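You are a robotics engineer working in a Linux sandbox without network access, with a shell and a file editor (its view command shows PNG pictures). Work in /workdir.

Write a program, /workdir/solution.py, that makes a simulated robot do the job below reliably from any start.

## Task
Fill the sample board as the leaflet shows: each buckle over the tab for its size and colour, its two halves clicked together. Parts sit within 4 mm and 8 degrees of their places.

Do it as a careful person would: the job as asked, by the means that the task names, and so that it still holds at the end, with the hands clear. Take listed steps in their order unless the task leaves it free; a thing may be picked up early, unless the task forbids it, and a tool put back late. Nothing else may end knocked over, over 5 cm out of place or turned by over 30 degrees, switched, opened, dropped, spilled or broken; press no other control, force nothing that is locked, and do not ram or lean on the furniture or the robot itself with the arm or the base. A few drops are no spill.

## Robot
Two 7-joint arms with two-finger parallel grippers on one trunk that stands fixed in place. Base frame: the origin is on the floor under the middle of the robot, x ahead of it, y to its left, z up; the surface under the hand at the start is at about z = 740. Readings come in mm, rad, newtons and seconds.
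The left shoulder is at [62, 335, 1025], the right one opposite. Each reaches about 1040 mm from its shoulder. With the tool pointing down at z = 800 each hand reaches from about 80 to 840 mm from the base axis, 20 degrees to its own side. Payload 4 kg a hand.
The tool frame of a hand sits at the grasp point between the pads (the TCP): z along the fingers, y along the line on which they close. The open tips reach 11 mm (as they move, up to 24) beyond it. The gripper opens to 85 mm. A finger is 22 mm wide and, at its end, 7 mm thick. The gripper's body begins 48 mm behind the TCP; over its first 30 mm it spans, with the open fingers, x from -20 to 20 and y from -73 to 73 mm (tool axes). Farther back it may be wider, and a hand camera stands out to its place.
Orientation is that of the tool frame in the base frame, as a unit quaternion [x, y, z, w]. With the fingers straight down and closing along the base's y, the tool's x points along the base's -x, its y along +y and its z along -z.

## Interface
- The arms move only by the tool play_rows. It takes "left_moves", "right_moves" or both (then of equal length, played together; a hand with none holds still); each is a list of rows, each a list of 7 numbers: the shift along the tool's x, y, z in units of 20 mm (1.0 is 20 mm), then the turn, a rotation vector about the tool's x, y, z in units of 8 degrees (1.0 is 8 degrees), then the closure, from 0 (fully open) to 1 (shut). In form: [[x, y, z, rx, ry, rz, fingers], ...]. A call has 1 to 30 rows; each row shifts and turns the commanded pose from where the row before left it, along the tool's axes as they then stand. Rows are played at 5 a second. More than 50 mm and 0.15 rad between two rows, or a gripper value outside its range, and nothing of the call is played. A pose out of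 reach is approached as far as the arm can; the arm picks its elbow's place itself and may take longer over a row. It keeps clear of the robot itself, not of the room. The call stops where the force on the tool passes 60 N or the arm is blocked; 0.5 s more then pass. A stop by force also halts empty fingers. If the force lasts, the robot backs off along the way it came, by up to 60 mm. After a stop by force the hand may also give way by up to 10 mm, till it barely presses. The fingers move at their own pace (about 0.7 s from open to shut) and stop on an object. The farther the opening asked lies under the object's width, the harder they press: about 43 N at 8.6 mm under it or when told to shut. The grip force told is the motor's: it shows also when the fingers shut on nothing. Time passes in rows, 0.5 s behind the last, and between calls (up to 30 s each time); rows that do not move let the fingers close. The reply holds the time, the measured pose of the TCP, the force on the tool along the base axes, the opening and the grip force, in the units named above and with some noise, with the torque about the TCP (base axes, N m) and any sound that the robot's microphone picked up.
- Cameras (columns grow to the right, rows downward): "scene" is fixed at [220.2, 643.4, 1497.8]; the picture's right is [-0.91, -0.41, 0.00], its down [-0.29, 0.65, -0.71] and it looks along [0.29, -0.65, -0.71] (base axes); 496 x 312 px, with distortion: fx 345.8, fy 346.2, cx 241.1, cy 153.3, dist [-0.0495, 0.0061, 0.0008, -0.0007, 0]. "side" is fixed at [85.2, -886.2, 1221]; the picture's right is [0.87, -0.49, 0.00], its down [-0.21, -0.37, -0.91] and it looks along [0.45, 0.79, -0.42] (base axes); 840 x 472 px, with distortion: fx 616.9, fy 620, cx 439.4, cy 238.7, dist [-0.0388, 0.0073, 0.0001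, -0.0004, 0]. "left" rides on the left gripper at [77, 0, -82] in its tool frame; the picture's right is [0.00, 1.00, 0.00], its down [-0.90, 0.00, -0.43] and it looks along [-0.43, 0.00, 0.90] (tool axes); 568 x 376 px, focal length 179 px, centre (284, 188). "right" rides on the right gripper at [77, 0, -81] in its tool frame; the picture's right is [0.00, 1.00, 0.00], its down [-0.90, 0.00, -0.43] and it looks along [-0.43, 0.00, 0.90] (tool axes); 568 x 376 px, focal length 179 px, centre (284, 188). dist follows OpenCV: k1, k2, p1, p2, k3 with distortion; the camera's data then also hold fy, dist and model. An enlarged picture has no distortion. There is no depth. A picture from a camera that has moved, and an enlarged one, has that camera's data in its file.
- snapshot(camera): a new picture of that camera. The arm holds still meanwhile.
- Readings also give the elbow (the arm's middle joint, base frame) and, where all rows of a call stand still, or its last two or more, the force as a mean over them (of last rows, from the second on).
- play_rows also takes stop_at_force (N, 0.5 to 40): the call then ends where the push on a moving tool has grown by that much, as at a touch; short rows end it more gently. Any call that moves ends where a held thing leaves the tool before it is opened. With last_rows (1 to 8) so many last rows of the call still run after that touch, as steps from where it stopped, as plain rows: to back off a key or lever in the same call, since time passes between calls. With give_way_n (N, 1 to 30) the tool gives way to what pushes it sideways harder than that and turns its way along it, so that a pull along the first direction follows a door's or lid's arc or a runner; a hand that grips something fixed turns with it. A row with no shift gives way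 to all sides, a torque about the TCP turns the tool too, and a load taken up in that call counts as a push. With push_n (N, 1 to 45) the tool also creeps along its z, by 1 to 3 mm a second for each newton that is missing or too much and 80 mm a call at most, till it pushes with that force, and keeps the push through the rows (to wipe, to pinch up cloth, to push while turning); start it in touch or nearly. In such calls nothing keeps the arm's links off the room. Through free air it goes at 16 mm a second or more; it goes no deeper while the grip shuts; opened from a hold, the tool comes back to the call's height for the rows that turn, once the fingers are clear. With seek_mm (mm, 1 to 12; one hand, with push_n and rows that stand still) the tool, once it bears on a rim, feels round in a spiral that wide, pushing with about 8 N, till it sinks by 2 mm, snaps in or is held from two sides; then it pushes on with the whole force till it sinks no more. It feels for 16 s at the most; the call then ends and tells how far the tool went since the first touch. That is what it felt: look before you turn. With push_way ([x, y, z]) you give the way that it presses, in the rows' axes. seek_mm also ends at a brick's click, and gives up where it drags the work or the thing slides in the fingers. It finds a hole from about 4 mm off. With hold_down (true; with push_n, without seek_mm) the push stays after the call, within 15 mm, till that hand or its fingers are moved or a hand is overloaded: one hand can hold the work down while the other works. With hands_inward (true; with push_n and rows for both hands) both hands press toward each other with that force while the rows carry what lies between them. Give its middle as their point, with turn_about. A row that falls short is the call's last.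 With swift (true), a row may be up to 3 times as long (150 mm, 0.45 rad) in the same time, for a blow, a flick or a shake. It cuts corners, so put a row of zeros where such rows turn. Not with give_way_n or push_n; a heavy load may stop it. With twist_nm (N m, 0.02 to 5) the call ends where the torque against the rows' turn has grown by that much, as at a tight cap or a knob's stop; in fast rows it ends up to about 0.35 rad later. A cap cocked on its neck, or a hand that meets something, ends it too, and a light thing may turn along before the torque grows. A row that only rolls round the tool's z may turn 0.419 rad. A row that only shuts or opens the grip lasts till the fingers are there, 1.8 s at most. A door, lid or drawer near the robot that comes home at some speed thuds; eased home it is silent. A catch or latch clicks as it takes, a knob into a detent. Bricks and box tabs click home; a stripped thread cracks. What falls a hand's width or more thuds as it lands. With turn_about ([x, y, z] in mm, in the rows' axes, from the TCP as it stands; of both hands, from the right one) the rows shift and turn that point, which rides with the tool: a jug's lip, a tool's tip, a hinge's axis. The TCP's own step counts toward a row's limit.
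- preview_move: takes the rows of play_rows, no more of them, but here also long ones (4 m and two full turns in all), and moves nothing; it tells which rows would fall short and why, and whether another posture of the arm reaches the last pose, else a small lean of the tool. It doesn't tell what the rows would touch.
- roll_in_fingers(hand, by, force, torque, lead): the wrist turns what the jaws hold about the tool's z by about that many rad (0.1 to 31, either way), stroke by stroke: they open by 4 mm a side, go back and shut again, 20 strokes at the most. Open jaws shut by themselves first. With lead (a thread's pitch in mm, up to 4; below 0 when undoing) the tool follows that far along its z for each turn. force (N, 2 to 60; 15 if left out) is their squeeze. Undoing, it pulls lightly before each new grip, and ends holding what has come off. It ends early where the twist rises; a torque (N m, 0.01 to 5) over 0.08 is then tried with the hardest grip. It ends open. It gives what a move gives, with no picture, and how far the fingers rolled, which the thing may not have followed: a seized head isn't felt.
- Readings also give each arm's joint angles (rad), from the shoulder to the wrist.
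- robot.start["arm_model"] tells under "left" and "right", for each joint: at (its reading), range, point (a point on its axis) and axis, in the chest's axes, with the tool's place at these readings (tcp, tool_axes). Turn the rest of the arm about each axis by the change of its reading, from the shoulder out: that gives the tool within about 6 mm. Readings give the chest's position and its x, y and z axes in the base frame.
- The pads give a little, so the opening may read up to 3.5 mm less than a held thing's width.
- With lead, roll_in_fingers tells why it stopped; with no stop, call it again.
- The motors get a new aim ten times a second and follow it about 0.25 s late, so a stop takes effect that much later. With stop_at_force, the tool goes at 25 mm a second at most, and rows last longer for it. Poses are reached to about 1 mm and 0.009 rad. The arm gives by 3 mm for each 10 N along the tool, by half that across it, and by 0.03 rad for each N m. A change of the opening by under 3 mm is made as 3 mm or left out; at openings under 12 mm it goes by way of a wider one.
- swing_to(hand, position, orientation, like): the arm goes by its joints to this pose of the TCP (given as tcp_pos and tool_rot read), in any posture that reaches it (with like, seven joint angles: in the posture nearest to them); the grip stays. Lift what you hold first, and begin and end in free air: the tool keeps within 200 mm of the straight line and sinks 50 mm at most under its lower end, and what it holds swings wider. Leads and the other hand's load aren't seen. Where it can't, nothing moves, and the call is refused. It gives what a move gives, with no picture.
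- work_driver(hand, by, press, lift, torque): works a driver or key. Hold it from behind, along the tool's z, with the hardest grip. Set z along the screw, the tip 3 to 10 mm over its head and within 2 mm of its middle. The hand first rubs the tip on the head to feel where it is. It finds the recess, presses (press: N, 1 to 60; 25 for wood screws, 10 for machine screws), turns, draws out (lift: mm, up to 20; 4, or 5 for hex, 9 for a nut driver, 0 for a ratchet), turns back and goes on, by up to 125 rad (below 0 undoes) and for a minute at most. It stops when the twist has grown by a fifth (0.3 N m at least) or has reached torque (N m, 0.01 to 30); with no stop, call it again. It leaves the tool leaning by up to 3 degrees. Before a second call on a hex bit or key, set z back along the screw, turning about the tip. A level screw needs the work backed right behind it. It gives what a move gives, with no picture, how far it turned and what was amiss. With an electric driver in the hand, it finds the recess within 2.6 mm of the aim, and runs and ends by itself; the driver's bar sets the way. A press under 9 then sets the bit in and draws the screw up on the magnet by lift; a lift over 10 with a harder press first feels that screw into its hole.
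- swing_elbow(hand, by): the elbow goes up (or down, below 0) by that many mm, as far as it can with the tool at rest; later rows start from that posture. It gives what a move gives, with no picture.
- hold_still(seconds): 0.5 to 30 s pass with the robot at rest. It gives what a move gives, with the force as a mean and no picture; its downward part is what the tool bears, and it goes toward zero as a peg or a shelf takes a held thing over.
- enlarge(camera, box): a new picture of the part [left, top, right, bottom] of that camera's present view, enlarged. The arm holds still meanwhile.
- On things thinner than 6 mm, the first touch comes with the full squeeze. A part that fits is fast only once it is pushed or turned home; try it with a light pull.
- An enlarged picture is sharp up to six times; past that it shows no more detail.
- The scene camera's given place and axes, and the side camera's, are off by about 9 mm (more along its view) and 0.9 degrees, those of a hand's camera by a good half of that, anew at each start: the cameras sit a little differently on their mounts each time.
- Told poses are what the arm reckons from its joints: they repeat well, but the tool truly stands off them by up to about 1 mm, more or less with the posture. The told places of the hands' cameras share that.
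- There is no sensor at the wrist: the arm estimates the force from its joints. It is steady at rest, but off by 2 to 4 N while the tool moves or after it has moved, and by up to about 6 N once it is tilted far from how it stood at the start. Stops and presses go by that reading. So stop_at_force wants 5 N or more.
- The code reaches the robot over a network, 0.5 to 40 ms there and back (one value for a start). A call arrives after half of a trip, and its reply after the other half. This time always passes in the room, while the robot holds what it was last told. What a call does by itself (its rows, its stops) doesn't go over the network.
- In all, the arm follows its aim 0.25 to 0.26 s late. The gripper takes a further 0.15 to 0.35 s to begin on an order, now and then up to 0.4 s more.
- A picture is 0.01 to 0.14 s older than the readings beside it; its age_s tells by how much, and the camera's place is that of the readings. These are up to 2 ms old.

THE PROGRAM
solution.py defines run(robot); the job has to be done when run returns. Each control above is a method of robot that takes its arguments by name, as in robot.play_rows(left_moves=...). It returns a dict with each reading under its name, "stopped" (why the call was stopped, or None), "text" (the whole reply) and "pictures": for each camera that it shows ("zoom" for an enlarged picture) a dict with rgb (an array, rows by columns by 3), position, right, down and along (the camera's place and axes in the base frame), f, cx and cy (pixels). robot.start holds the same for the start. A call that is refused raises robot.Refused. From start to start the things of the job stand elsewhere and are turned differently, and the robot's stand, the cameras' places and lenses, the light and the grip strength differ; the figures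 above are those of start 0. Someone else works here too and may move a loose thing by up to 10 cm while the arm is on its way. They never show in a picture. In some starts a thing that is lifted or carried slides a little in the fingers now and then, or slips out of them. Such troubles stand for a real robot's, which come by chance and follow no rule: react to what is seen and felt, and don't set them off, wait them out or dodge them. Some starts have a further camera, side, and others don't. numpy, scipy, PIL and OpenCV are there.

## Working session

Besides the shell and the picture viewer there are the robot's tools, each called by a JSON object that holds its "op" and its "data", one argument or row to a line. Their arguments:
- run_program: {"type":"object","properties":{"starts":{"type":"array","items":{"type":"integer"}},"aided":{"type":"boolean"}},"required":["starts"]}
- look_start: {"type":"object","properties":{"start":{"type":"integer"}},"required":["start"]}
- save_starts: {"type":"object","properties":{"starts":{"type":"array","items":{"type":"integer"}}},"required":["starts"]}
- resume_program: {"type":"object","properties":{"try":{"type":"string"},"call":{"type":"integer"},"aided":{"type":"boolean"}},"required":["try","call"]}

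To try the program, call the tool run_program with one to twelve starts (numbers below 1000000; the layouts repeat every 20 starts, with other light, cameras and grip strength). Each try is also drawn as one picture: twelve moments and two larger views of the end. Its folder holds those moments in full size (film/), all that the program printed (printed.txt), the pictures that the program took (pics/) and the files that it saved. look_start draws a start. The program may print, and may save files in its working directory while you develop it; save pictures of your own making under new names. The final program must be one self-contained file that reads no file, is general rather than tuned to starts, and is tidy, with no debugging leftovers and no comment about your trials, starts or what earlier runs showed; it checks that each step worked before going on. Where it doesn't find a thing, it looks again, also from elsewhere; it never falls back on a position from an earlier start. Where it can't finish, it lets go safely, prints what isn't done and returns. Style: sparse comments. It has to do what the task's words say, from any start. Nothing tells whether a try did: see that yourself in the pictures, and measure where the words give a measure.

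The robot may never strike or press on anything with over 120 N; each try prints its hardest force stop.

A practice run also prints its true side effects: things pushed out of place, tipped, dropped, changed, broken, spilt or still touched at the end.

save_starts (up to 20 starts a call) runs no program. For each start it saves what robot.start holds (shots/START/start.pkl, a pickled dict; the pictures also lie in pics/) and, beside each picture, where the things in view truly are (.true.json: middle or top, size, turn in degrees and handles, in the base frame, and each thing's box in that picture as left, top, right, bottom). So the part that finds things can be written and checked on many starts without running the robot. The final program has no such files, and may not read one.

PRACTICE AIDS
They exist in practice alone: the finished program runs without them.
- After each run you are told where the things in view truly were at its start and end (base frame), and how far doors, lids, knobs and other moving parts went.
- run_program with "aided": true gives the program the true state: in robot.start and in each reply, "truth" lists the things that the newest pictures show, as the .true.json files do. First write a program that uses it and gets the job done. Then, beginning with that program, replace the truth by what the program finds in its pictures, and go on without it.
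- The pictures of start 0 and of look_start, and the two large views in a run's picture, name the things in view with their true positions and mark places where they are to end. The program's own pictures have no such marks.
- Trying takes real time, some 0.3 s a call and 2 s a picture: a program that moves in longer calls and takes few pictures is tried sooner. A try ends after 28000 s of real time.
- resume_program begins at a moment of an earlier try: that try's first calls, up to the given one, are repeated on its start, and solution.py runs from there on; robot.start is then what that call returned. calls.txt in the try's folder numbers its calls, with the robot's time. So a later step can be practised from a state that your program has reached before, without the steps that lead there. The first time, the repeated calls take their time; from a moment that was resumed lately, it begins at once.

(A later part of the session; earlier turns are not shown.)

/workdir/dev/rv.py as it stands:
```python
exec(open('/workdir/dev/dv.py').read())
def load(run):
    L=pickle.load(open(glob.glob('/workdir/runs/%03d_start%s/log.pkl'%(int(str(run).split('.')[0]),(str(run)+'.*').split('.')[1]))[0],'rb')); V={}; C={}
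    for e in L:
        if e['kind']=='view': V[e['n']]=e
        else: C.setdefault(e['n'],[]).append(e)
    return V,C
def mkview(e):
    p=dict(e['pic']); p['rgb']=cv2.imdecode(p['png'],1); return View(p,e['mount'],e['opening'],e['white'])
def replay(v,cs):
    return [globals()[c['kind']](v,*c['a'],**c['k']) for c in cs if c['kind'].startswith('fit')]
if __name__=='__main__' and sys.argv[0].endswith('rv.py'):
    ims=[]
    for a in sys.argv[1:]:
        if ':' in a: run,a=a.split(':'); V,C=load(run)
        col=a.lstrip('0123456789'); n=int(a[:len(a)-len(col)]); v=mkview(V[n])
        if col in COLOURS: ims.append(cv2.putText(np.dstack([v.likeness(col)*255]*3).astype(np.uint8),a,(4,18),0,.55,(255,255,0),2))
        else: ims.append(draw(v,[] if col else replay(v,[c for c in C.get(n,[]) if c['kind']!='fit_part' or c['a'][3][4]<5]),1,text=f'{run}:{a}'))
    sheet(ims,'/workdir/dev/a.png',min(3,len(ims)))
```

{"op": "run_program", "data": {
  "starts": [1],
  "aided": true
}}

```text
start 1: the program ran to its end; ended at 44 s after 25 calls; force stops 0; side effects: none; picture: runs/011_start1/film.png
truly, at the start (base frame, mm): wide black buckle body middle [605.0, 410.0, 755.0], turned -87.0 degrees; wide red buckle body middle [503.0, 487.0, 755.0], turned -87.0 degrees; wide teal buckle body middle [511.0, 323.0, 755.0], turned -87.0 degrees; narrow black buckle body middle [503.0, 405.0, 754.0], turned -87.0 degrees; narrow red buckle body middle [605.0, 328.0, 754.0], turned -87.0 degrees; narrow teal buckle body middle [597.0, 491.0, 754.0], turned -87.0 degrees; wide black buckle clip middle [482.0, -239.0, 755.0], turned -88.0 degrees; wide red buckle clip middle [578.0, -71.0, 755.0], turned -88.0 degrees; wide teal buckle clip middle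 [581.0, -153.0, 755.0], turned -88.0 degrees; narrow black buckle clip middle [581.0, -235.0, 754.0], turned -88.0 degrees; narrow red buckle clip middle [475.0, -157.0, 754.0], turned -88.0 degrees; narrow teal buckle clip middle [472.0, -75.0, 754.0], turned -88.0 degrees; buckle clip board middle [530.0, -155.0, 744.0], turned -88.0 degrees; buckle body board middle [553.0, 407.0, 744.0], turned -87.0 degrees; buckle sample board middle [565.0, 120.0, 751.0], turned -90.0 degrees
truly, at the end (base frame, mm): wide black buckle body middle [605.0, 410.0, 755.0], turned -87.0 degrees; wide red buckle body middle [503.0, 487.0, 755.0], turned -87.0 degrees; wide teal buckle body middle [511.0, 323.0, 755.0], turned -87.0 degrees; narrow black buckle body middle [503.0, 405.0, 754.0], turned -87.0 degrees; narrow red buckle body middle [605.0, 328.0, 754.0], turned -87.0 degrees; narrow teal buckle body middle [597.0, 491.0, 754.0], turned -87.0 degrees; wide black buckle clip middle [482.0, -239.0, 755.0], turned -88.0 degrees; wide red buckle clip middle [578.0, -71.0, 755.0], turned -88.0 degrees; wide teal buckle clip middle [581.0, -153.0, 755.0], turned -88.0 degrees; narrow black buckle clip middle [581.0, -235.0, 754.0], turned -88.0 degrees; narrow red buckle clip middle [475.0, -157.0, 754.0], turned -88.0 degrees; narrow teal buckle clip middle [472.0, -75.0, 754.0], turned -88.0 degrees; buckle sample board middle [565.0, 120.0, 751.0], turned -90.0 degrees; buckle clip board middle [530.0, -155.0, 744.0], turned -88.0 degrees; buckle body board middle [553.0, 407.0, 744.0], turned -87.0 degrees; leaflet middle [979.0, 45.0, 873.0], turned -103.0 degrees
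END sim 44 real 25 pictures 15 calls 25
```

```bash
cd /workdir; python dev/rv.py 11.1:1 2 3 5 6 7 8 9 10 11 12 14
```

```text
(no output)
```

View /workdir/dev/a.png

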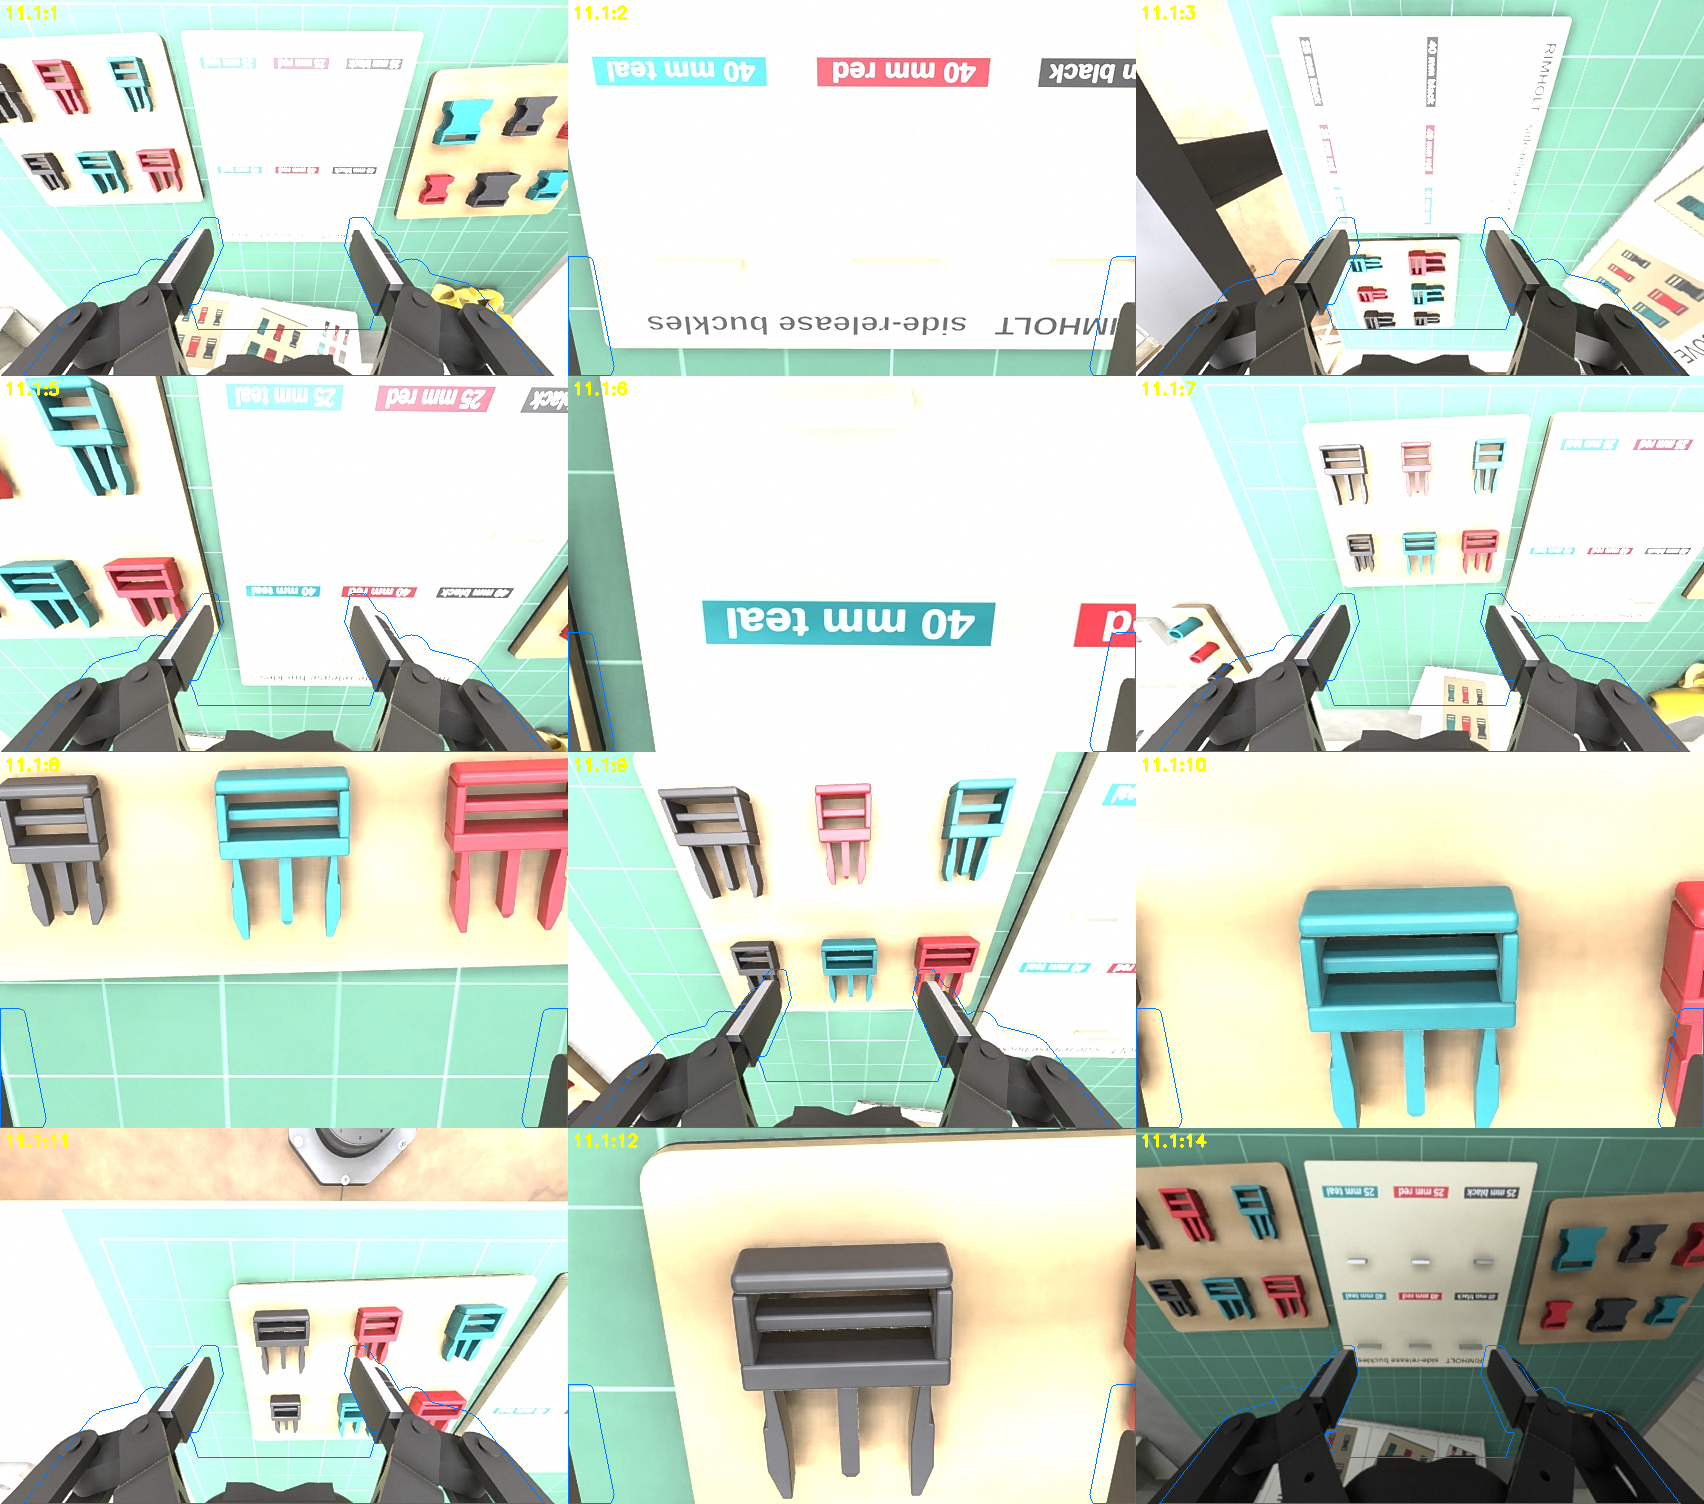

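```bash
cd /workdir && cat dev/mk.sh && wc -l src/*.py dev/wrap.py && cat src/a_geometry.py
```

```text
#!/bin/bash
cd /workdir; cat src/*.py > solution.py; if [ "$1" != final ]; then cat dev/wrap.py $2 >> solution.py; fi; python -c "import ast;ast.parse(open('solution.py').read())"
  171 src/a_geometry.py
  323 src/b_vision.py
  123 src/c_arm.py
  474 src/d_task.py
   71 dev/wrap.py
 1162 total
"""Fill the buckle sample board in the leaflet's order, guided by the two hand cameras.

Lengths are in mm and angles in degrees; poses are 4 x 4 matrices in the base frame.
A hand's pose is its tool frame turned upright: z points to the wrist, x away from the camera.
"""
from collections import namedtuple

import cv2
import numpy as np
from scipy.optimize import least_squares
from scipy.spatial.transform import Rotation

inv = np.linalg.inv


# Geometry

def shift(x=0.0, y=0.0, z=0.0):
    pose = np.eye(4)
    pose[:3, 3] = x, y, z
    return pose


def turn(x=0.0, y=0.0, z=0.0):
    pose = np.eye(4)
    pose[:3, :3] = Rotation.from_rotvec([x, y, z], degrees=True).as_matrix()
    return pose


def from_vector(v):
    return shift(*v[:3]) @ turn(*v[3:])


def to_vector(pose):
    return np.r_[pose[:3, 3], Rotation.from_matrix(pose[:3, :3]).as_rotvec(degrees=True)]


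def place(pose, points):
    return np.asarray(points, float) @ pose[:3, :3].T + pose[:3, 3]


def heading(pose):
    return np.degrees(np.arctan2(pose[1, 0], pose[0, 0]))


def tilt(pose):
    return np.degrees(np.arccos(np.clip(pose[2, 2], -1, 1)))


def raised(pose, by):
    return shift(z=by) @ pose


def level(pose, z):
    return shift(*pose[:2, 3], z) @ turn(z=heading(pose))


def near(pose, other, distance, angle):
    apart = to_vector(inv(pose) @ other)
    return np.linalg.norm(apart[:3]) < distance and np.linalg.norm(apart[3:]) < angle


def ramp(value, low, high):
    return np.clip((value - low) / (high - low), 0, 1)


# Shapes are lists of convex pieces: (corners, rounding radius).

def box(x0, x1, y0, y1, z0, z1, r=0.0):
    y0, y1 = sorted((y0, y1))
    return np.array([(x, y, z) for x in (x0 + r, x1 - r) for y in (y0 + r, y1 - r)
                     for z in (z0 + r, z1 - r)]), r


def loft(*sections):
    """Convex piece through rectangular sections (x, y0, y1, z0, z1)."""
    return np.array([(x, y, z) for x, y0, y1, z0, z1 in sections
                     for y in (y0, y1) for z in (z0, z1)], float), 0.0


def moved(pieces, pose):
    return [(place(pose, corners), r) for corners, r in pieces]


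def corners_of(pieces):
    return np.vstack([corners for corners, _ in pieces])


def overlap(pieces, others):
    """Whether two shapes meet when seen from above."""
    ours, theirs = ([cv2.convexHull(corners[:, :2].astype(np.float32)) for corners, _ in shape]
                    for shape in (pieces, others))
    return any(cv2.intersectConvexConvex(a, b)[0] > 0 for a in ours for b in theirs)


MIRROR = np.diag([1.0, -1, 1, 1])
Shape = namedtuple("Shape", "pieces window width height back front")


def body_shape(width, height, length, waist):
    """The origin is under the middle of the mouth; x runs to the slot."""
    half, wall = width / 2, length - 13
    a, b, c, d = ((x, -y, y, 0, height) for x, y in zip(waist, (half, half - 6, half - 6, half)))
    side = [box(wall - 1, length - 4, half - 3, half, 0, height, 0.6)]
    pieces = [loft((0, -half, half, 0, height), a, b), loft(b, c), loft(c, d, (wall, -half, half, 0, height)),
              box(length - 5, length, -half, half, 0, height, 1.4), *side, *moved(side, MIRROR)]
    return Shape(pieces, box(wall - 2, length - 2, 1 - half, half - 1, 0.5, height - 0.5), width, height, 0, length)


def clip_shape(width, height, prong, root, barb, knee, taper):
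    """The origin is under the middle of the shoulder; x runs along the prongs."""
    half, low, high = width / 2, 3, height - 3

    def section(x, inset):
        return x, half - inset, half - np.interp(x, (0, knee), (root, 8.4)), low, high

    side = [box(-25, -6, half - 3.4, half, 0, height, 0.6),
            loft(section(-1, 4), section(barb, 4)),
            loft(section(barb, 3), section(knee, 3), section(taper, 3), section(prong, 6))]
    pieces = [box(-29, -24, -half, half, 0, height, 1.4),
              box(-17.5, -14, 3 - half, half - 3, 2, height - 2),
              box(-7, 0, -half, half, 0, height, 0.6),
              loft((-1, -2.3, 2.3, low, high), (prong - 7.5, -2.3, 2.3, low, high),
                   (prong - 5, -1.5, 1.5, low + 1.5, high - 1.5)), *side, *moved(side, MIRROR)]
    return Shape(pieces, box(-27, -2, 1 - half, half - 1, 0.5, height - 0.5), width, height, -29, prong)


SHAPES = {
    ("wide", "body"): body_shape(46, 15, 52, (10, 16, 27, 34.4)),
    ("narrow", "body"): body_shape(33, 12, 45, (8, 13, 22, 27.7)),
    ("wide", "clip"): clip_shape(46, 15, 34, 6.1, 12.6, 18.5, 25.2),
    ("narrow", "clip"): clip_shape(33, 12, 27, 5.4, 10.4, 19.5, 20.2),
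}
SIZES = ("wide", "narrow")
COLOURS = ("teal", "red", "black")

# Sample board: the origin is the middle of its top; x runs from the narrow row to the wide row.
BOARD_HALF = (145, 130)
LANES = (-83, 0, 83)
LABEL_X = {"wide": 11.9, "narrow": -116.7}
LABEL_HALF = (5.85, 32.1)
MOUTH_X = {"wide": 55, "narrow": -75}
TAB_HEIGHT = 12
TABS = [box(x - 3, x + 3, y - half, y + half, 0, TAB_HEIGHT) for x, half in ((98, 19), (-39, 12.5)) for y in LANES]
TABLE_Z, BOARD_THICKNESS, TRAY_THICKNESS = 740, 10, 8

TOOL_IN_HAND = turn(y=180)
CAMERA_IN_HAND = TOOL_IN_HAND @ shift(76.8, 0, -81.4) @ turn(y=-25.5) @ turn(z=90)
OPEN = 85.0


def tip_reach(opening):
    """How far the fingertips stand beyond the TCP."""
    return np.interp(opening, (0, 33, 46, 60, 72, 81, 85), (24, 23.2, 22, 20, 17, 13.5, 11.3))


def hand_pieces(opening):
    """The gripper, as far as its own camera sees it."""
    half, tip = opening / 2, -tip_reach(opening)

    def link(x, *joints):
        return corners_of([box(-x, x, y, y, z, z) for y, z in joints]), 5.5

    knuckle = (half + 8, tip + 44)
    finger = [box(-11, 11, half, half + 7.5, tip, tip + 38),
              link(3, (half + 9, tip + 16), knuckle),
              link(9, knuckle, (half + 25.5, tip + 50), (half / 3 + 48, 84)),
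              link(14.5, knuckle, (13, 76))]
    return [box(-20, 20, -45, 45, 54, 75)] + finger + moved(finger, MIRROR)
```

```bash
cd /workdir && cat src/b_vision.py
```

```text
# Vision

class View:
    """A hand camera's picture, with the camera's pose corrected for its mount."""

    def __init__(self, picture, mount, opening, white=None):
        self.told = np.eye(4)
        axes = np.column_stack([picture["right"], picture["down"], picture["along"]])
        self.told[:3, :3] = Rotation.from_matrix(axes).as_matrix()
        self.told[:3, 3] = picture["position"]
        self.camera = self.told @ mount
        self.hand = self.told @ inv(CAMERA_IN_HAND)
        self.f = picture["f"]
        self.centre = np.array([picture["cx"], picture["cy"]]) - 0.5
        self.rgb = np.asarray(picture["rgb"], np.float32)
        self.size = self.rgb.shape[:2]
        self.white = white
        self.hidden = self.mask(moved(hand_pieces(opening), self.hand), grow=1.5 * self.f / 179)
        self._likeness = {}

    def project(self, points):
        local = place(inv(self.camera), points)
        depth = np.maximum(local[..., 2], 1.0)
        return self.centre + self.f * local[..., :2] / depth[..., None], depth

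    def mask(self, pieces, grow=0.0):
        image = np.zeros(self.size, np.uint8)
        for corners, r in pieces:
            pixels, depth = self.project(corners)
            hull = cv2.convexHull(np.clip(pixels * 16, -1e5, 1e5).astype(np.int32))
            cv2.fillConvexPoly(image, hull, 1, shift=4)
            rim = int(round(2 * (grow + r * self.f / depth.mean())))
            if rim > 1:
                cv2.polylines(image, [hull], True, 1, min(rim, 50), shift=4)
        return image

    def sample(self, image, pixels, outside=0):
        p = np.asarray(pixels, np.float32)
        p = p[None] if p.ndim == 2 else p
        out = cv2.remap(image, p[..., 0], p[..., 1], cv2.INTER_LINEAR,
                        borderMode=cv2.BORDER_CONSTANT, borderValue=(outside,) * 3)
        return out[0] if np.ndim(pixels) == 2 else out

    def colours(self, points):
        pixels = self.project(points)[0]
        return self.sample(self.rgb, pixels)[self.sample(self.hidden.astype(np.float32), pixels, 1) < 0.01]

    def likeness(self, colour):
        """Per pixel, 0 to 1: how much it looks like plastic of that colour."""
        if colour not in self._likeness:
            log = np.log(cv2.GaussianBlur(self.rgb, (0, 0), 0.8) + 4)
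            red, green, blue = np.moveaxis(log - self.white, 2, 0)
            a, b = red - green, blue - green
            dark = np.percentile(log.mean(2), 97) - log.mean(2)
            if colour == "red":
                like = ramp(a, 0.3, 0.55)
            elif colour == "teal":
                like = np.minimum(ramp(-a, 0.12, 0.3), ramp(b, 0.02, 0.1))
            else:
                like = np.maximum(ramp(b - 0.5 * np.maximum(a, 0), 0.0, 0.08), ramp(dark, 1.4, 1.9))
                like = np.minimum(like, np.minimum(ramp(abs(a), 0.3, 0.16), ramp(dark, 0.1, 0.3)))
            self._likeness[colour] = like.astype(np.float32)
        return self._likeness[colour]

    def top_view(self, image, middle, z, reach, step):
        """The picture spread on a level plane (rows along x, columns along y), and where it is valid."""
        ticks = np.arange(-reach, reach + step / 2, step)
        x, y = np.meshgrid(middle[0] + ticks, middle[1] + ticks, indexing="ij")
        points = np.dstack([x, y, np.full_like(x, z)])
        pixels = self.project(points)[0]
        valid = self.sample(self.hidden.astype(np.float32), pixels, 1) < 0.01
        return self.sample(image, pixels), valid, points


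Edges = namedtuple("Edges", "points normals pads")


def part_edges(shape, behind):
    """Gives a function that lists the visible silhouette of a shape at a pose."""
    def edges(view, pose):
        points, normals, pads = [], [], []
        for corners, r in shape.pieces:
            pixels, depth = view.project(place(pose, corners))
            ring = cv2.convexHull(pixels.astype(np.float32), returnPoints=False).ravel()
            for i, j in zip(ring, np.roll(ring, -1)):
                along = pixels[j] - pixels[i]
                length = np.hypot(*along)
                count = int(length / max(2.0, view.f / depth[i]))
                if count:
                    normal = np.array([along[1], -along[0]]) / length
                    normal *= np.sign(normal @ (pixels[i] - pixels.mean(0)))
                    t = (np.arange(count)[:, None] + 0.5) / count
                    points.append(corners[i] + t * (corners[j] - corners[i]))
                    normals.append(np.tile(normal, (count, 1)))
                    pads.append(np.full(count, (r - 0.1) * view.f / depth[i]))
        if not points:
            return Edges(np.zeros((0, 3)), np.zeros((0, 2)), np.zeros(0))
        points, normals, pads = map(np.concatenate, (points, normals, pads))
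        pixels = view.project(place(pose, points))[0]
        covered = view.mask([*moved([*shape.pieces, shape.window], pose), *behind]) | view.hidden
        free = np.ones(len(points), bool)
        for out in (2.0, 3.5):
            free &= view.sample(covered.astype(np.float32), pixels + (pads[:, None] + out) * normals, 1) < 0.3
        return Edges(points[free], normals[free], pads[free])
    return edges


def board_edges(clutter=()):
    """Gives a function that lists the visible borders of the labels and the board, facing the white."""
    points, ways = [], []
    rectangles = [((x, y), LABEL_HALF, 1, 1.5, 3) for x in LABEL_X.values() for y in LANES]
    for middle, half, sign, trim, step in rectangles + [((0, 0), BOARD_HALF, -1, 8, 8)]:
        for axis in (0, 1):
            span = half[1 - axis] - trim
            for side in (-1, 1):
                for t in np.linspace(-span, span, int(2 * span / step) + 2):
                    point, way = np.r_[middle, 0.0], np.zeros(3)
                    point[axis] += side * half[axis]
                    point[1 - axis] += t
                    way[axis] = side * sign
                    points.append(point)
                    ways.append(way)
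    points, ways = np.array(points), np.array(ways)

    def edges(view, pose):
        pixels = view.project(place(pose, points))[0]
        along = view.project(place(pose, points + np.cross(ways, (0, 0, 1))))[0] - pixels
        normals = along[:, ::-1] * (1, -1) / np.maximum(np.hypot(*along.T), 1e-6)[:, None]
        across = view.project(place(pose, points + ways))[0] - pixels
        normals *= np.sign((normals * across).sum(1))[:, None]
        covered = cv2.dilate(view.hidden | view.mask(clutter), np.ones((7, 7)), borderValue=1)
        free = view.sample(covered.astype(np.float32), pixels, 1) < 0.3
        return Edges(points[free], normals[free], np.zeros(free.sum()))
    return edges


def find_steps(view, image, pixels, normals, reach, sign):
    """Along each normal: the offset and size of the best step (sign 0: any change of colour)."""
    ticks = np.arange(-reach - 1, reach + 1.01, 0.5)
    line = pixels[:, None] + ticks[:, None] * normals[:, None]
    aside = (normals[:, ::-1] * (1, -1))[:, None]
    profile = sum(view.sample(image, line + k * aside) for k in (-1, 0, 1)) / 3
    profile = np.atleast_3d(profile)
    slope = (profile[:, 3:] + profile[:, 2:-1] - profile[:, 1:-2] - profile[:, :-3]) / 2
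    ticks = ticks[1:-2] + 0.25
    slope = np.maximum(sign * slope.mean(2), 0) if sign else np.sqrt((slope ** 2).mean(2))
    best = np.clip((slope * np.exp(-0.5 * (ticks / reach) ** 2)).argmax(1), 1, len(ticks) - 2)
    before, peak, after = (slope[np.arange(len(best)), best + k] for k in (-1, 0, 1))
    fine = 0.25 * np.clip((before - after) / np.minimum(before - 2 * peak + after, -1e-6), -2, 2)
    return ticks[best] + fine, peak * (peak >= np.maximum(before, after))


Fit = namedtuple("Fit", "pose support count edges targets found")


def fit(view, edges_of, start, leeway, stages, pivot=(0, 0, 0)):
    """Pose whose edges best meet the picture. Leeway is the expected error of start in its own axes;
    a stage is (image, search reach in pixels, sign of the step, least step)."""
    base, back = start @ shift(*pivot), shift(*-np.asarray(pivot, float))
    change, leeway = np.zeros(6), np.asarray(leeway, float)
    pose = start
    for image, reach, sign, least in stages:
        edges = edges_of(view, pose)
        if len(edges.points) < 12:
            return Fit(pose, 0.0, 0, edges, None, None)
        pixels = view.project(place(pose, edges.points))[0] + edges.pads[:, None] * edges.normals
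        offset, step = find_steps(view, image, pixels, edges.normals, reach, sign)
        targets = pixels + (offset - edges.pads)[:, None] * edges.normals
        found = step > least

        def misses(v):
            seen = view.project(place(base @ from_vector(v) @ back, edges.points))[0]
            return ((seen - targets) * edges.normals).sum(1)

        scale = reach / 4
        for _ in range(4):
            miss = misses(change)
            slope = np.column_stack([(misses(change + 0.01 * e) - miss) / 0.01 for e in np.eye(6)])
            weight = found / (1 + (miss / scale) ** 2) / (3 * scale) ** 2
            normal = slope.T @ (weight[:, None] * slope) + np.diag(leeway ** -2)
            change = change - np.linalg.solve(normal, slope.T @ (weight * miss) + change / leeway ** 2)
        pose = base @ from_vector(change) @ back
    found &= abs(misses(change)) < max(1.0, 0.4 * view.f / view.project(pose[:3, 3])[1])
    return Fit(pose, found.mean(), int(found.sum()), edges, targets, found)


def fit_board(view, start, leeway, clutter=(), reaches=(8, 5, 3, 2, 2)):
    return fit(view, board_edges(clutter), start, leeway, [(view.rgb, r, 1, 6) for r in reaches])


def fit_part(view, shape, colour, start, leeway, slack, behind=()):
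    """Slack is how far the silhouette may lie from where start puts it."""
    pivot = corners_of(shape.pieces).mean(0)
    reach = max(3.0, slack * view.f / view.project(place(start, pivot))[1])
    edges, log = part_edges(shape, behind), np.log(view.rgb + 25)
    fine = [(log, 3, 0, 0.03), (view.rgb, 2, 0, 2.5), (view.rgb, 2, 0, 2.5)]
    by_colour = [(view.likeness(colour), round(r), -1, 0.08) for r in (reach, reach, (reach + 3) / 2)]
    by_contrast = [(log, round(r), 0, 0.03) for r in (0.7 * reach, (reach + 3) / 3)]
    seen = fit(view, edges, start, leeway, by_colour + fine, pivot)
    if seen.support > 0.85:
        return seen
    return max(seen, fit(view, edges, start, leeway, by_contrast + fine, pivot), key=lambda each: each.support)


def colour_of(view, pieces, pose):
    inside = view.mask(moved(pieces, pose)) > view.hidden
    red, green, _ = np.log(view.rgb[inside].sum(0) + 1) - view.white
    return "red" if red - green > 0.3 else "teal" if red - green < -0.2 else "black"


def correlate(image, kernel):
    return cv2.filter2D(image.astype(np.float32), -1, kernel.astype(np.float32), borderType=cv2.BORDER_CONSTANT)


def outline(pieces, radius, step):
    """A shape seen from above, in the layout of top_view."""
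    image = np.zeros((2 * radius + 1,) * 2, np.uint8)
    for corners, _ in pieces:
        hull = cv2.convexHull(((corners[:, 1::-1] / step + radius) * 16).astype(np.int32))
        cv2.fillConvexPoly(image, hull, 1, shift=4)
    return image.astype(np.float32)


def search_board(view, z):
    """Best match for a white board with six dark labels, anywhere in the picture."""
    step, radius = 3.0, 72
    grey, valid, points = view.top_view(view.rgb.min(2), view.camera[:2, 3] + (100, 0), z, 480, step)
    ground = cv2.morphologyEx(grey, cv2.MORPH_CLOSE, np.ones((9, 9)))
    white = ramp(ground / np.percentile(grey[valid], 97), 0.5, 0.85)
    print_marks = ramp(1 - grey / (ground + 1), 0.08, 0.3) * white * valid
    white = (white - 0.5) * valid
    (hx, hy), (lx, ly) = BOARD_HALF, LABEL_HALF
    labels = [box(x - lx, x + lx, y - ly, y + ly, 0, 0) for x in LABEL_X.values() for y in LANES]
    best = (-np.inf, None)
    for yaw in range(-45, 46, 3):
        board = outline(moved([box(-hx, hx, -hy, hy, 0, 0)], turn(z=yaw)), radius, step)
        dark = outline(moved(labels, turn(z=yaw)), radius, step)
        rim = cv2.dilate(board, np.ones((7, 7))) - board
        score = (correlate(white, board / board.sum() - rim / rim.sum())
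                 + correlate(print_marks, dark / dark.sum() - board / board.sum()))
        at = np.unravel_index(score.argmax(), score.shape)
        if score[at] > best[0]:
            best = (score[at], shift(*points[at]) @ turn(z=yaw))
    return best[1]


def calibrate(views, fits):
    """The camera's error of mount and the board's pose that explain all views at once."""
    start = level(fits[0].pose, TABLE_Z + BOARD_THICKNESS)

    def unpack(v):
        return from_vector(v[:6]), start @ shift(*v[6:9]) @ turn(z=v[9])

    def misses(v):
        mount, board = unpack(v)
        result = [v[:6] / (5, 5, 5, 1, 1, 1), v[8:9] / 2]
        for view, seen in zip(views, fits):
            local = place(inv(view.told @ mount) @ board, seen.edges.points)
            miss = view.centre + view.f * local[:, :2] / local[:, 2:] - seen.targets
            result.append((miss * seen.edges.normals).sum(1)[seen.found] / 3)
        return np.concatenate(result)

    solved = least_squares(misses, np.zeros(10))
    return *unpack(solved.x), 3 * solved.fun[7:].std()


def board_white(views, board):
    """The board's colour as a logarithm, from pixels that are not clipped."""
    spots = place(board, [(x, y, 0) for x in (-135, -85, -10, 40, 70) for y in (-122, -42, 42, 122)])
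    samples = np.vstack([view.colours(spots) for view in views])
    brightest = samples.max(1)
    samples = samples[brightest <= max(240, np.percentile(brightest, 10))]
    logs = np.log(samples + 4)
    return np.median(logs - logs.mean(1, keepdims=True), 0)


def label_colours(view, board, size):
    """The colours of a row's labels, lane by lane."""
    def redness(lane):
        spots = [(LABEL_X[size] + x, lane + y, 0) for x in (-4, 0, 4) for y in range(-30, 31, 3)]
        red, green, _ = view.colours(place(board, spots)).sum(0) + 1
        return red / green

    ranked = dict(zip(sorted(LANES, key=redness), ("teal", "black", "red")))
    return [ranked[lane] for lane in LANES]


def search_parts(view, colour, middle, z, reach, known):
    """For each patch of that colour near middle: every shape's best overlap and its pose on the level z."""
    step, radius, margin, mid = 1.25, 38, 56, 7
    like = view.likeness(colour) * (1 - view.mask(known))
    like, valid, points = view.top_view(like, middle, z + mid, reach + margin * step, step)
    like = like * valid
    blurred = cv2.GaussianBlur(like, (0, 0), 12 / step)
    peaks = (blurred == cv2.dilate(blurred, np.ones((31, 31)))) & (blurred > 0.2)
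    peaks = np.argwhere(peaks[margin:-margin, margin:-margin]) + margin
    patches = []
    for i, j in sorted(peaks, key=lambda at: np.linalg.norm(points[tuple(at)][:2] - middle[:2]))[:10]:
        patch = like[i - margin:i + margin + 1, j - margin:j + margin + 1]
        ray = points[i, j] - view.camera[:3, 3]
        shear = np.eye(4)
        shear[:2, 2] = -ray[:2] / ray[2]
        best = {}
        for yaw in range(-180, 180, 10):
            for name, shape in SHAPES.items():
                lying = turn(z=yaw) @ shift(-(shape.back + shape.front) / 2, 0, -mid)
                inside = outline(moved(shape.pieces, shear @ lying), radius, step)
                common, around = (cv2.matchTemplate(patch, kernel, cv2.TM_CCORR)
                                  for kernel in (inside, cv2.dilate(inside, np.ones((15, 15)))))
                overlap = common / (inside.sum() + around - common)
                if overlap.max() > best.get(name, (-1,))[0]:
                    di, dj = np.array(np.unravel_index(overlap.argmax(), overlap.shape)) + radius - margin
                    best[name] = (overlap.max(), shift(*points[i + di, j + dj]) @ lying)
        patches.append(best)
    return patches


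def likely_poses(patches, name):
    """Where a shape may lie, best first."""
    rated = [(2 * patch[name][0] - max(score for score, _ in patch.values()), patch[name][1]) for patch in patches]
    return [pose for score, pose in sorted(rated, key=lambda item: -item[0]) if score > 0.3]
```

```bash
cd /workdir && cat src/c_arm.py
```

```text
# Arms

class Setback(Exception):
    """A step did not work out."""


ROW_UNITS = np.array([-20, 20, -20, -8, 8, -8])
SHOULDER, WRIST_IN_HAND, WRIST_REACH = (62, 335, 1025), (0, 0, 310), 698
EASY_POSTURE = (-0.2, 0.5, -0.8, 1.4, 0.4, 1.35, 2.5)


class Arm:
    def __init__(self, robot, side):
        self.robot, self.side = robot, side
        self.outward = 1 if side == "left" else -1
        self.shoulder = np.multiply(SHOULDER, (1, self.outward, 1))
        self.rest = shift(380, 450 * self.outward, 1030)
        self.reply = robot.start
        self.asked = OPEN
        self.yaw = 0.0
        self.sounds = []
        self.mount = np.eye(4)
        self.white = np.zeros(3)

    def read(self, name):
        return self.reply[f"{self.side}_{name}"]

    @property
    def pose(self):
        tool = shift(*self.read("tcp_pos"))
        tool[:3, :3] = Rotation.from_quat(self.read("tool_rot")).as_matrix()
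        return tool @ TOOL_IN_HAND

    def reaches(self, pose):
        return np.linalg.norm(place(pose, WRIST_IN_HAND) - self.shoulder) < WRIST_REACH

    def within_reach(self, pose):
        """The pose, drawn level toward the shoulder as far as needed."""
        while not self.reaches(pose):
            way = (self.shoulder - place(pose, WRIST_IN_HAND))[:2]
            pose = shift(*5 * way / np.linalg.norm(way)) @ pose
        return pose

    def play(self, rows, **options):
        """Plays rows of shifts and turns in the hand's axes; tells why they were stopped, if they were."""
        rows = [[*map(float, row / ROW_UNITS), float(1 - self.asked / OPEN)] for row in rows]
        for first in range(0, len(rows), 30):
            self.reply = self.robot.play_rows(**{f"{self.side}_moves": rows[first:first + 30]}, **options)
            if self.reply.get("heard"):
                self.sounds.append(str(self.reply["heard"]))
            self.yaw += (heading(self.pose) - self.yaw + 180) % 360 - 180
            if self.reply["stopped"]:
                return self.reply["stopped"]
        return None

    def rows_to(self, goal, step):
        """A straight way that turns round the side that the wrist allows, and two rows to come to rest."""
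        yaw = self.yaw + (heading(goal) - self.yaw + 180) % 360 - 180
        if abs(yaw - self.yaw) > 15:
            yaw = self.outward * ((self.outward * yaw + 35) % 360 - 35)
        start, end = (np.r_[pose[:3, 3], angle, to_vector(turn(z=-angle) @ pose)[3:]]
                      for pose, angle in ((self.pose, self.yaw), (goal, yaw)))
        way = end - start
        count = int(max(np.linalg.norm(way[:3]) / step, (abs(way[3]) + np.linalg.norm(way[4:])) / 6)) + 1
        poses = [shift(*v[:3]) @ turn(z=v[3]) @ turn(*v[4:]) for v in np.linspace(start, end, count + 1)]
        return [to_vector(inv(a) @ b) for a, b in zip(poses, poses[1:])] + [np.zeros(6)] * 2

    def move(self, goal, step=35, opening=None):
        if opening is not None:
            self.asked = min(opening, OPEN)
        for _ in range(3):
            stopped = self.play(self.rows_to(goal, step))
            if stopped:
                raise Setback(stopped)
            if near(goal, self.pose, 3, 2):
                return
        raise Setback(f"the {self.side} arm fell short")

    def align(self, goal):
        for _ in range(4):
            if near(goal, self.pose, 0.35, 0.3):
                return
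            self.move(goal, 10)

    def feel(self, goal, step=2.0):
        """Goes toward the goal until something is touched; tells whether it was."""
        return self.play(self.rows_to(goal, step), stop_at_force=7) is not None

    def grip(self, opening):
        self.asked = min(opening, OPEN)
        self.play([np.zeros(6)] * 4)

    def holds(self, width):
        return self.asked < width - 5 and abs(self.read("opening") - width) < 4

    def centre_on(self, held):
        """A held part lies midway between the fingers, which tells the camera's sideways error."""
        self.mount = self.mount @ shift(-0.6 * np.clip(held[1, 3], -1.5, 1.5))

    def swing(self, goal):
        """Goes by the joints to the posture in which the wrist has room to turn."""
        tool = goal @ TOOL_IN_HAND
        self.reply = self.robot.swing_to(hand=self.side, position=tool[:3, 3].tolist(), like=list(EASY_POSTURE),
                                         orientation=Rotation.from_matrix(tool[:3, :3]).as_quat().tolist())
        self.yaw = heading(self.pose)

    def look(self, around=None):
        """A picture; enlarged to the given points, if any."""
        if around is None:
            picture = self.robot.snapshot(camera=self.side)["pictures"][self.side]
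        else:
            whole = self.robot.start["pictures"][self.side]
            size = np.array(np.shape(whole["rgb"])[1::-1])
            local = place(inv(self.pose @ CAMERA_IN_HAND @ self.mount), around)
            pixels = (whole["cx"], whole["cy"]) + whole["f"] * local[:, :2] / np.maximum(local[:, 2:], 1)
            low, high = np.clip(pixels.min(0), 0, size), np.clip(pixels.max(0), 0, size)
            extent = size * np.clip(((high - low) / size).max(), 0.25, 1)
            corner = np.clip((low + high - extent) / 2, 0, size - extent)
            window = [int(round(v)) for v in (*corner, *(corner + extent))]
            picture = self.robot.enlarge(camera=self.side, box=window)["pictures"]["zoom"]
        return View(picture, self.mount, self.read("opening"), self.white)
```

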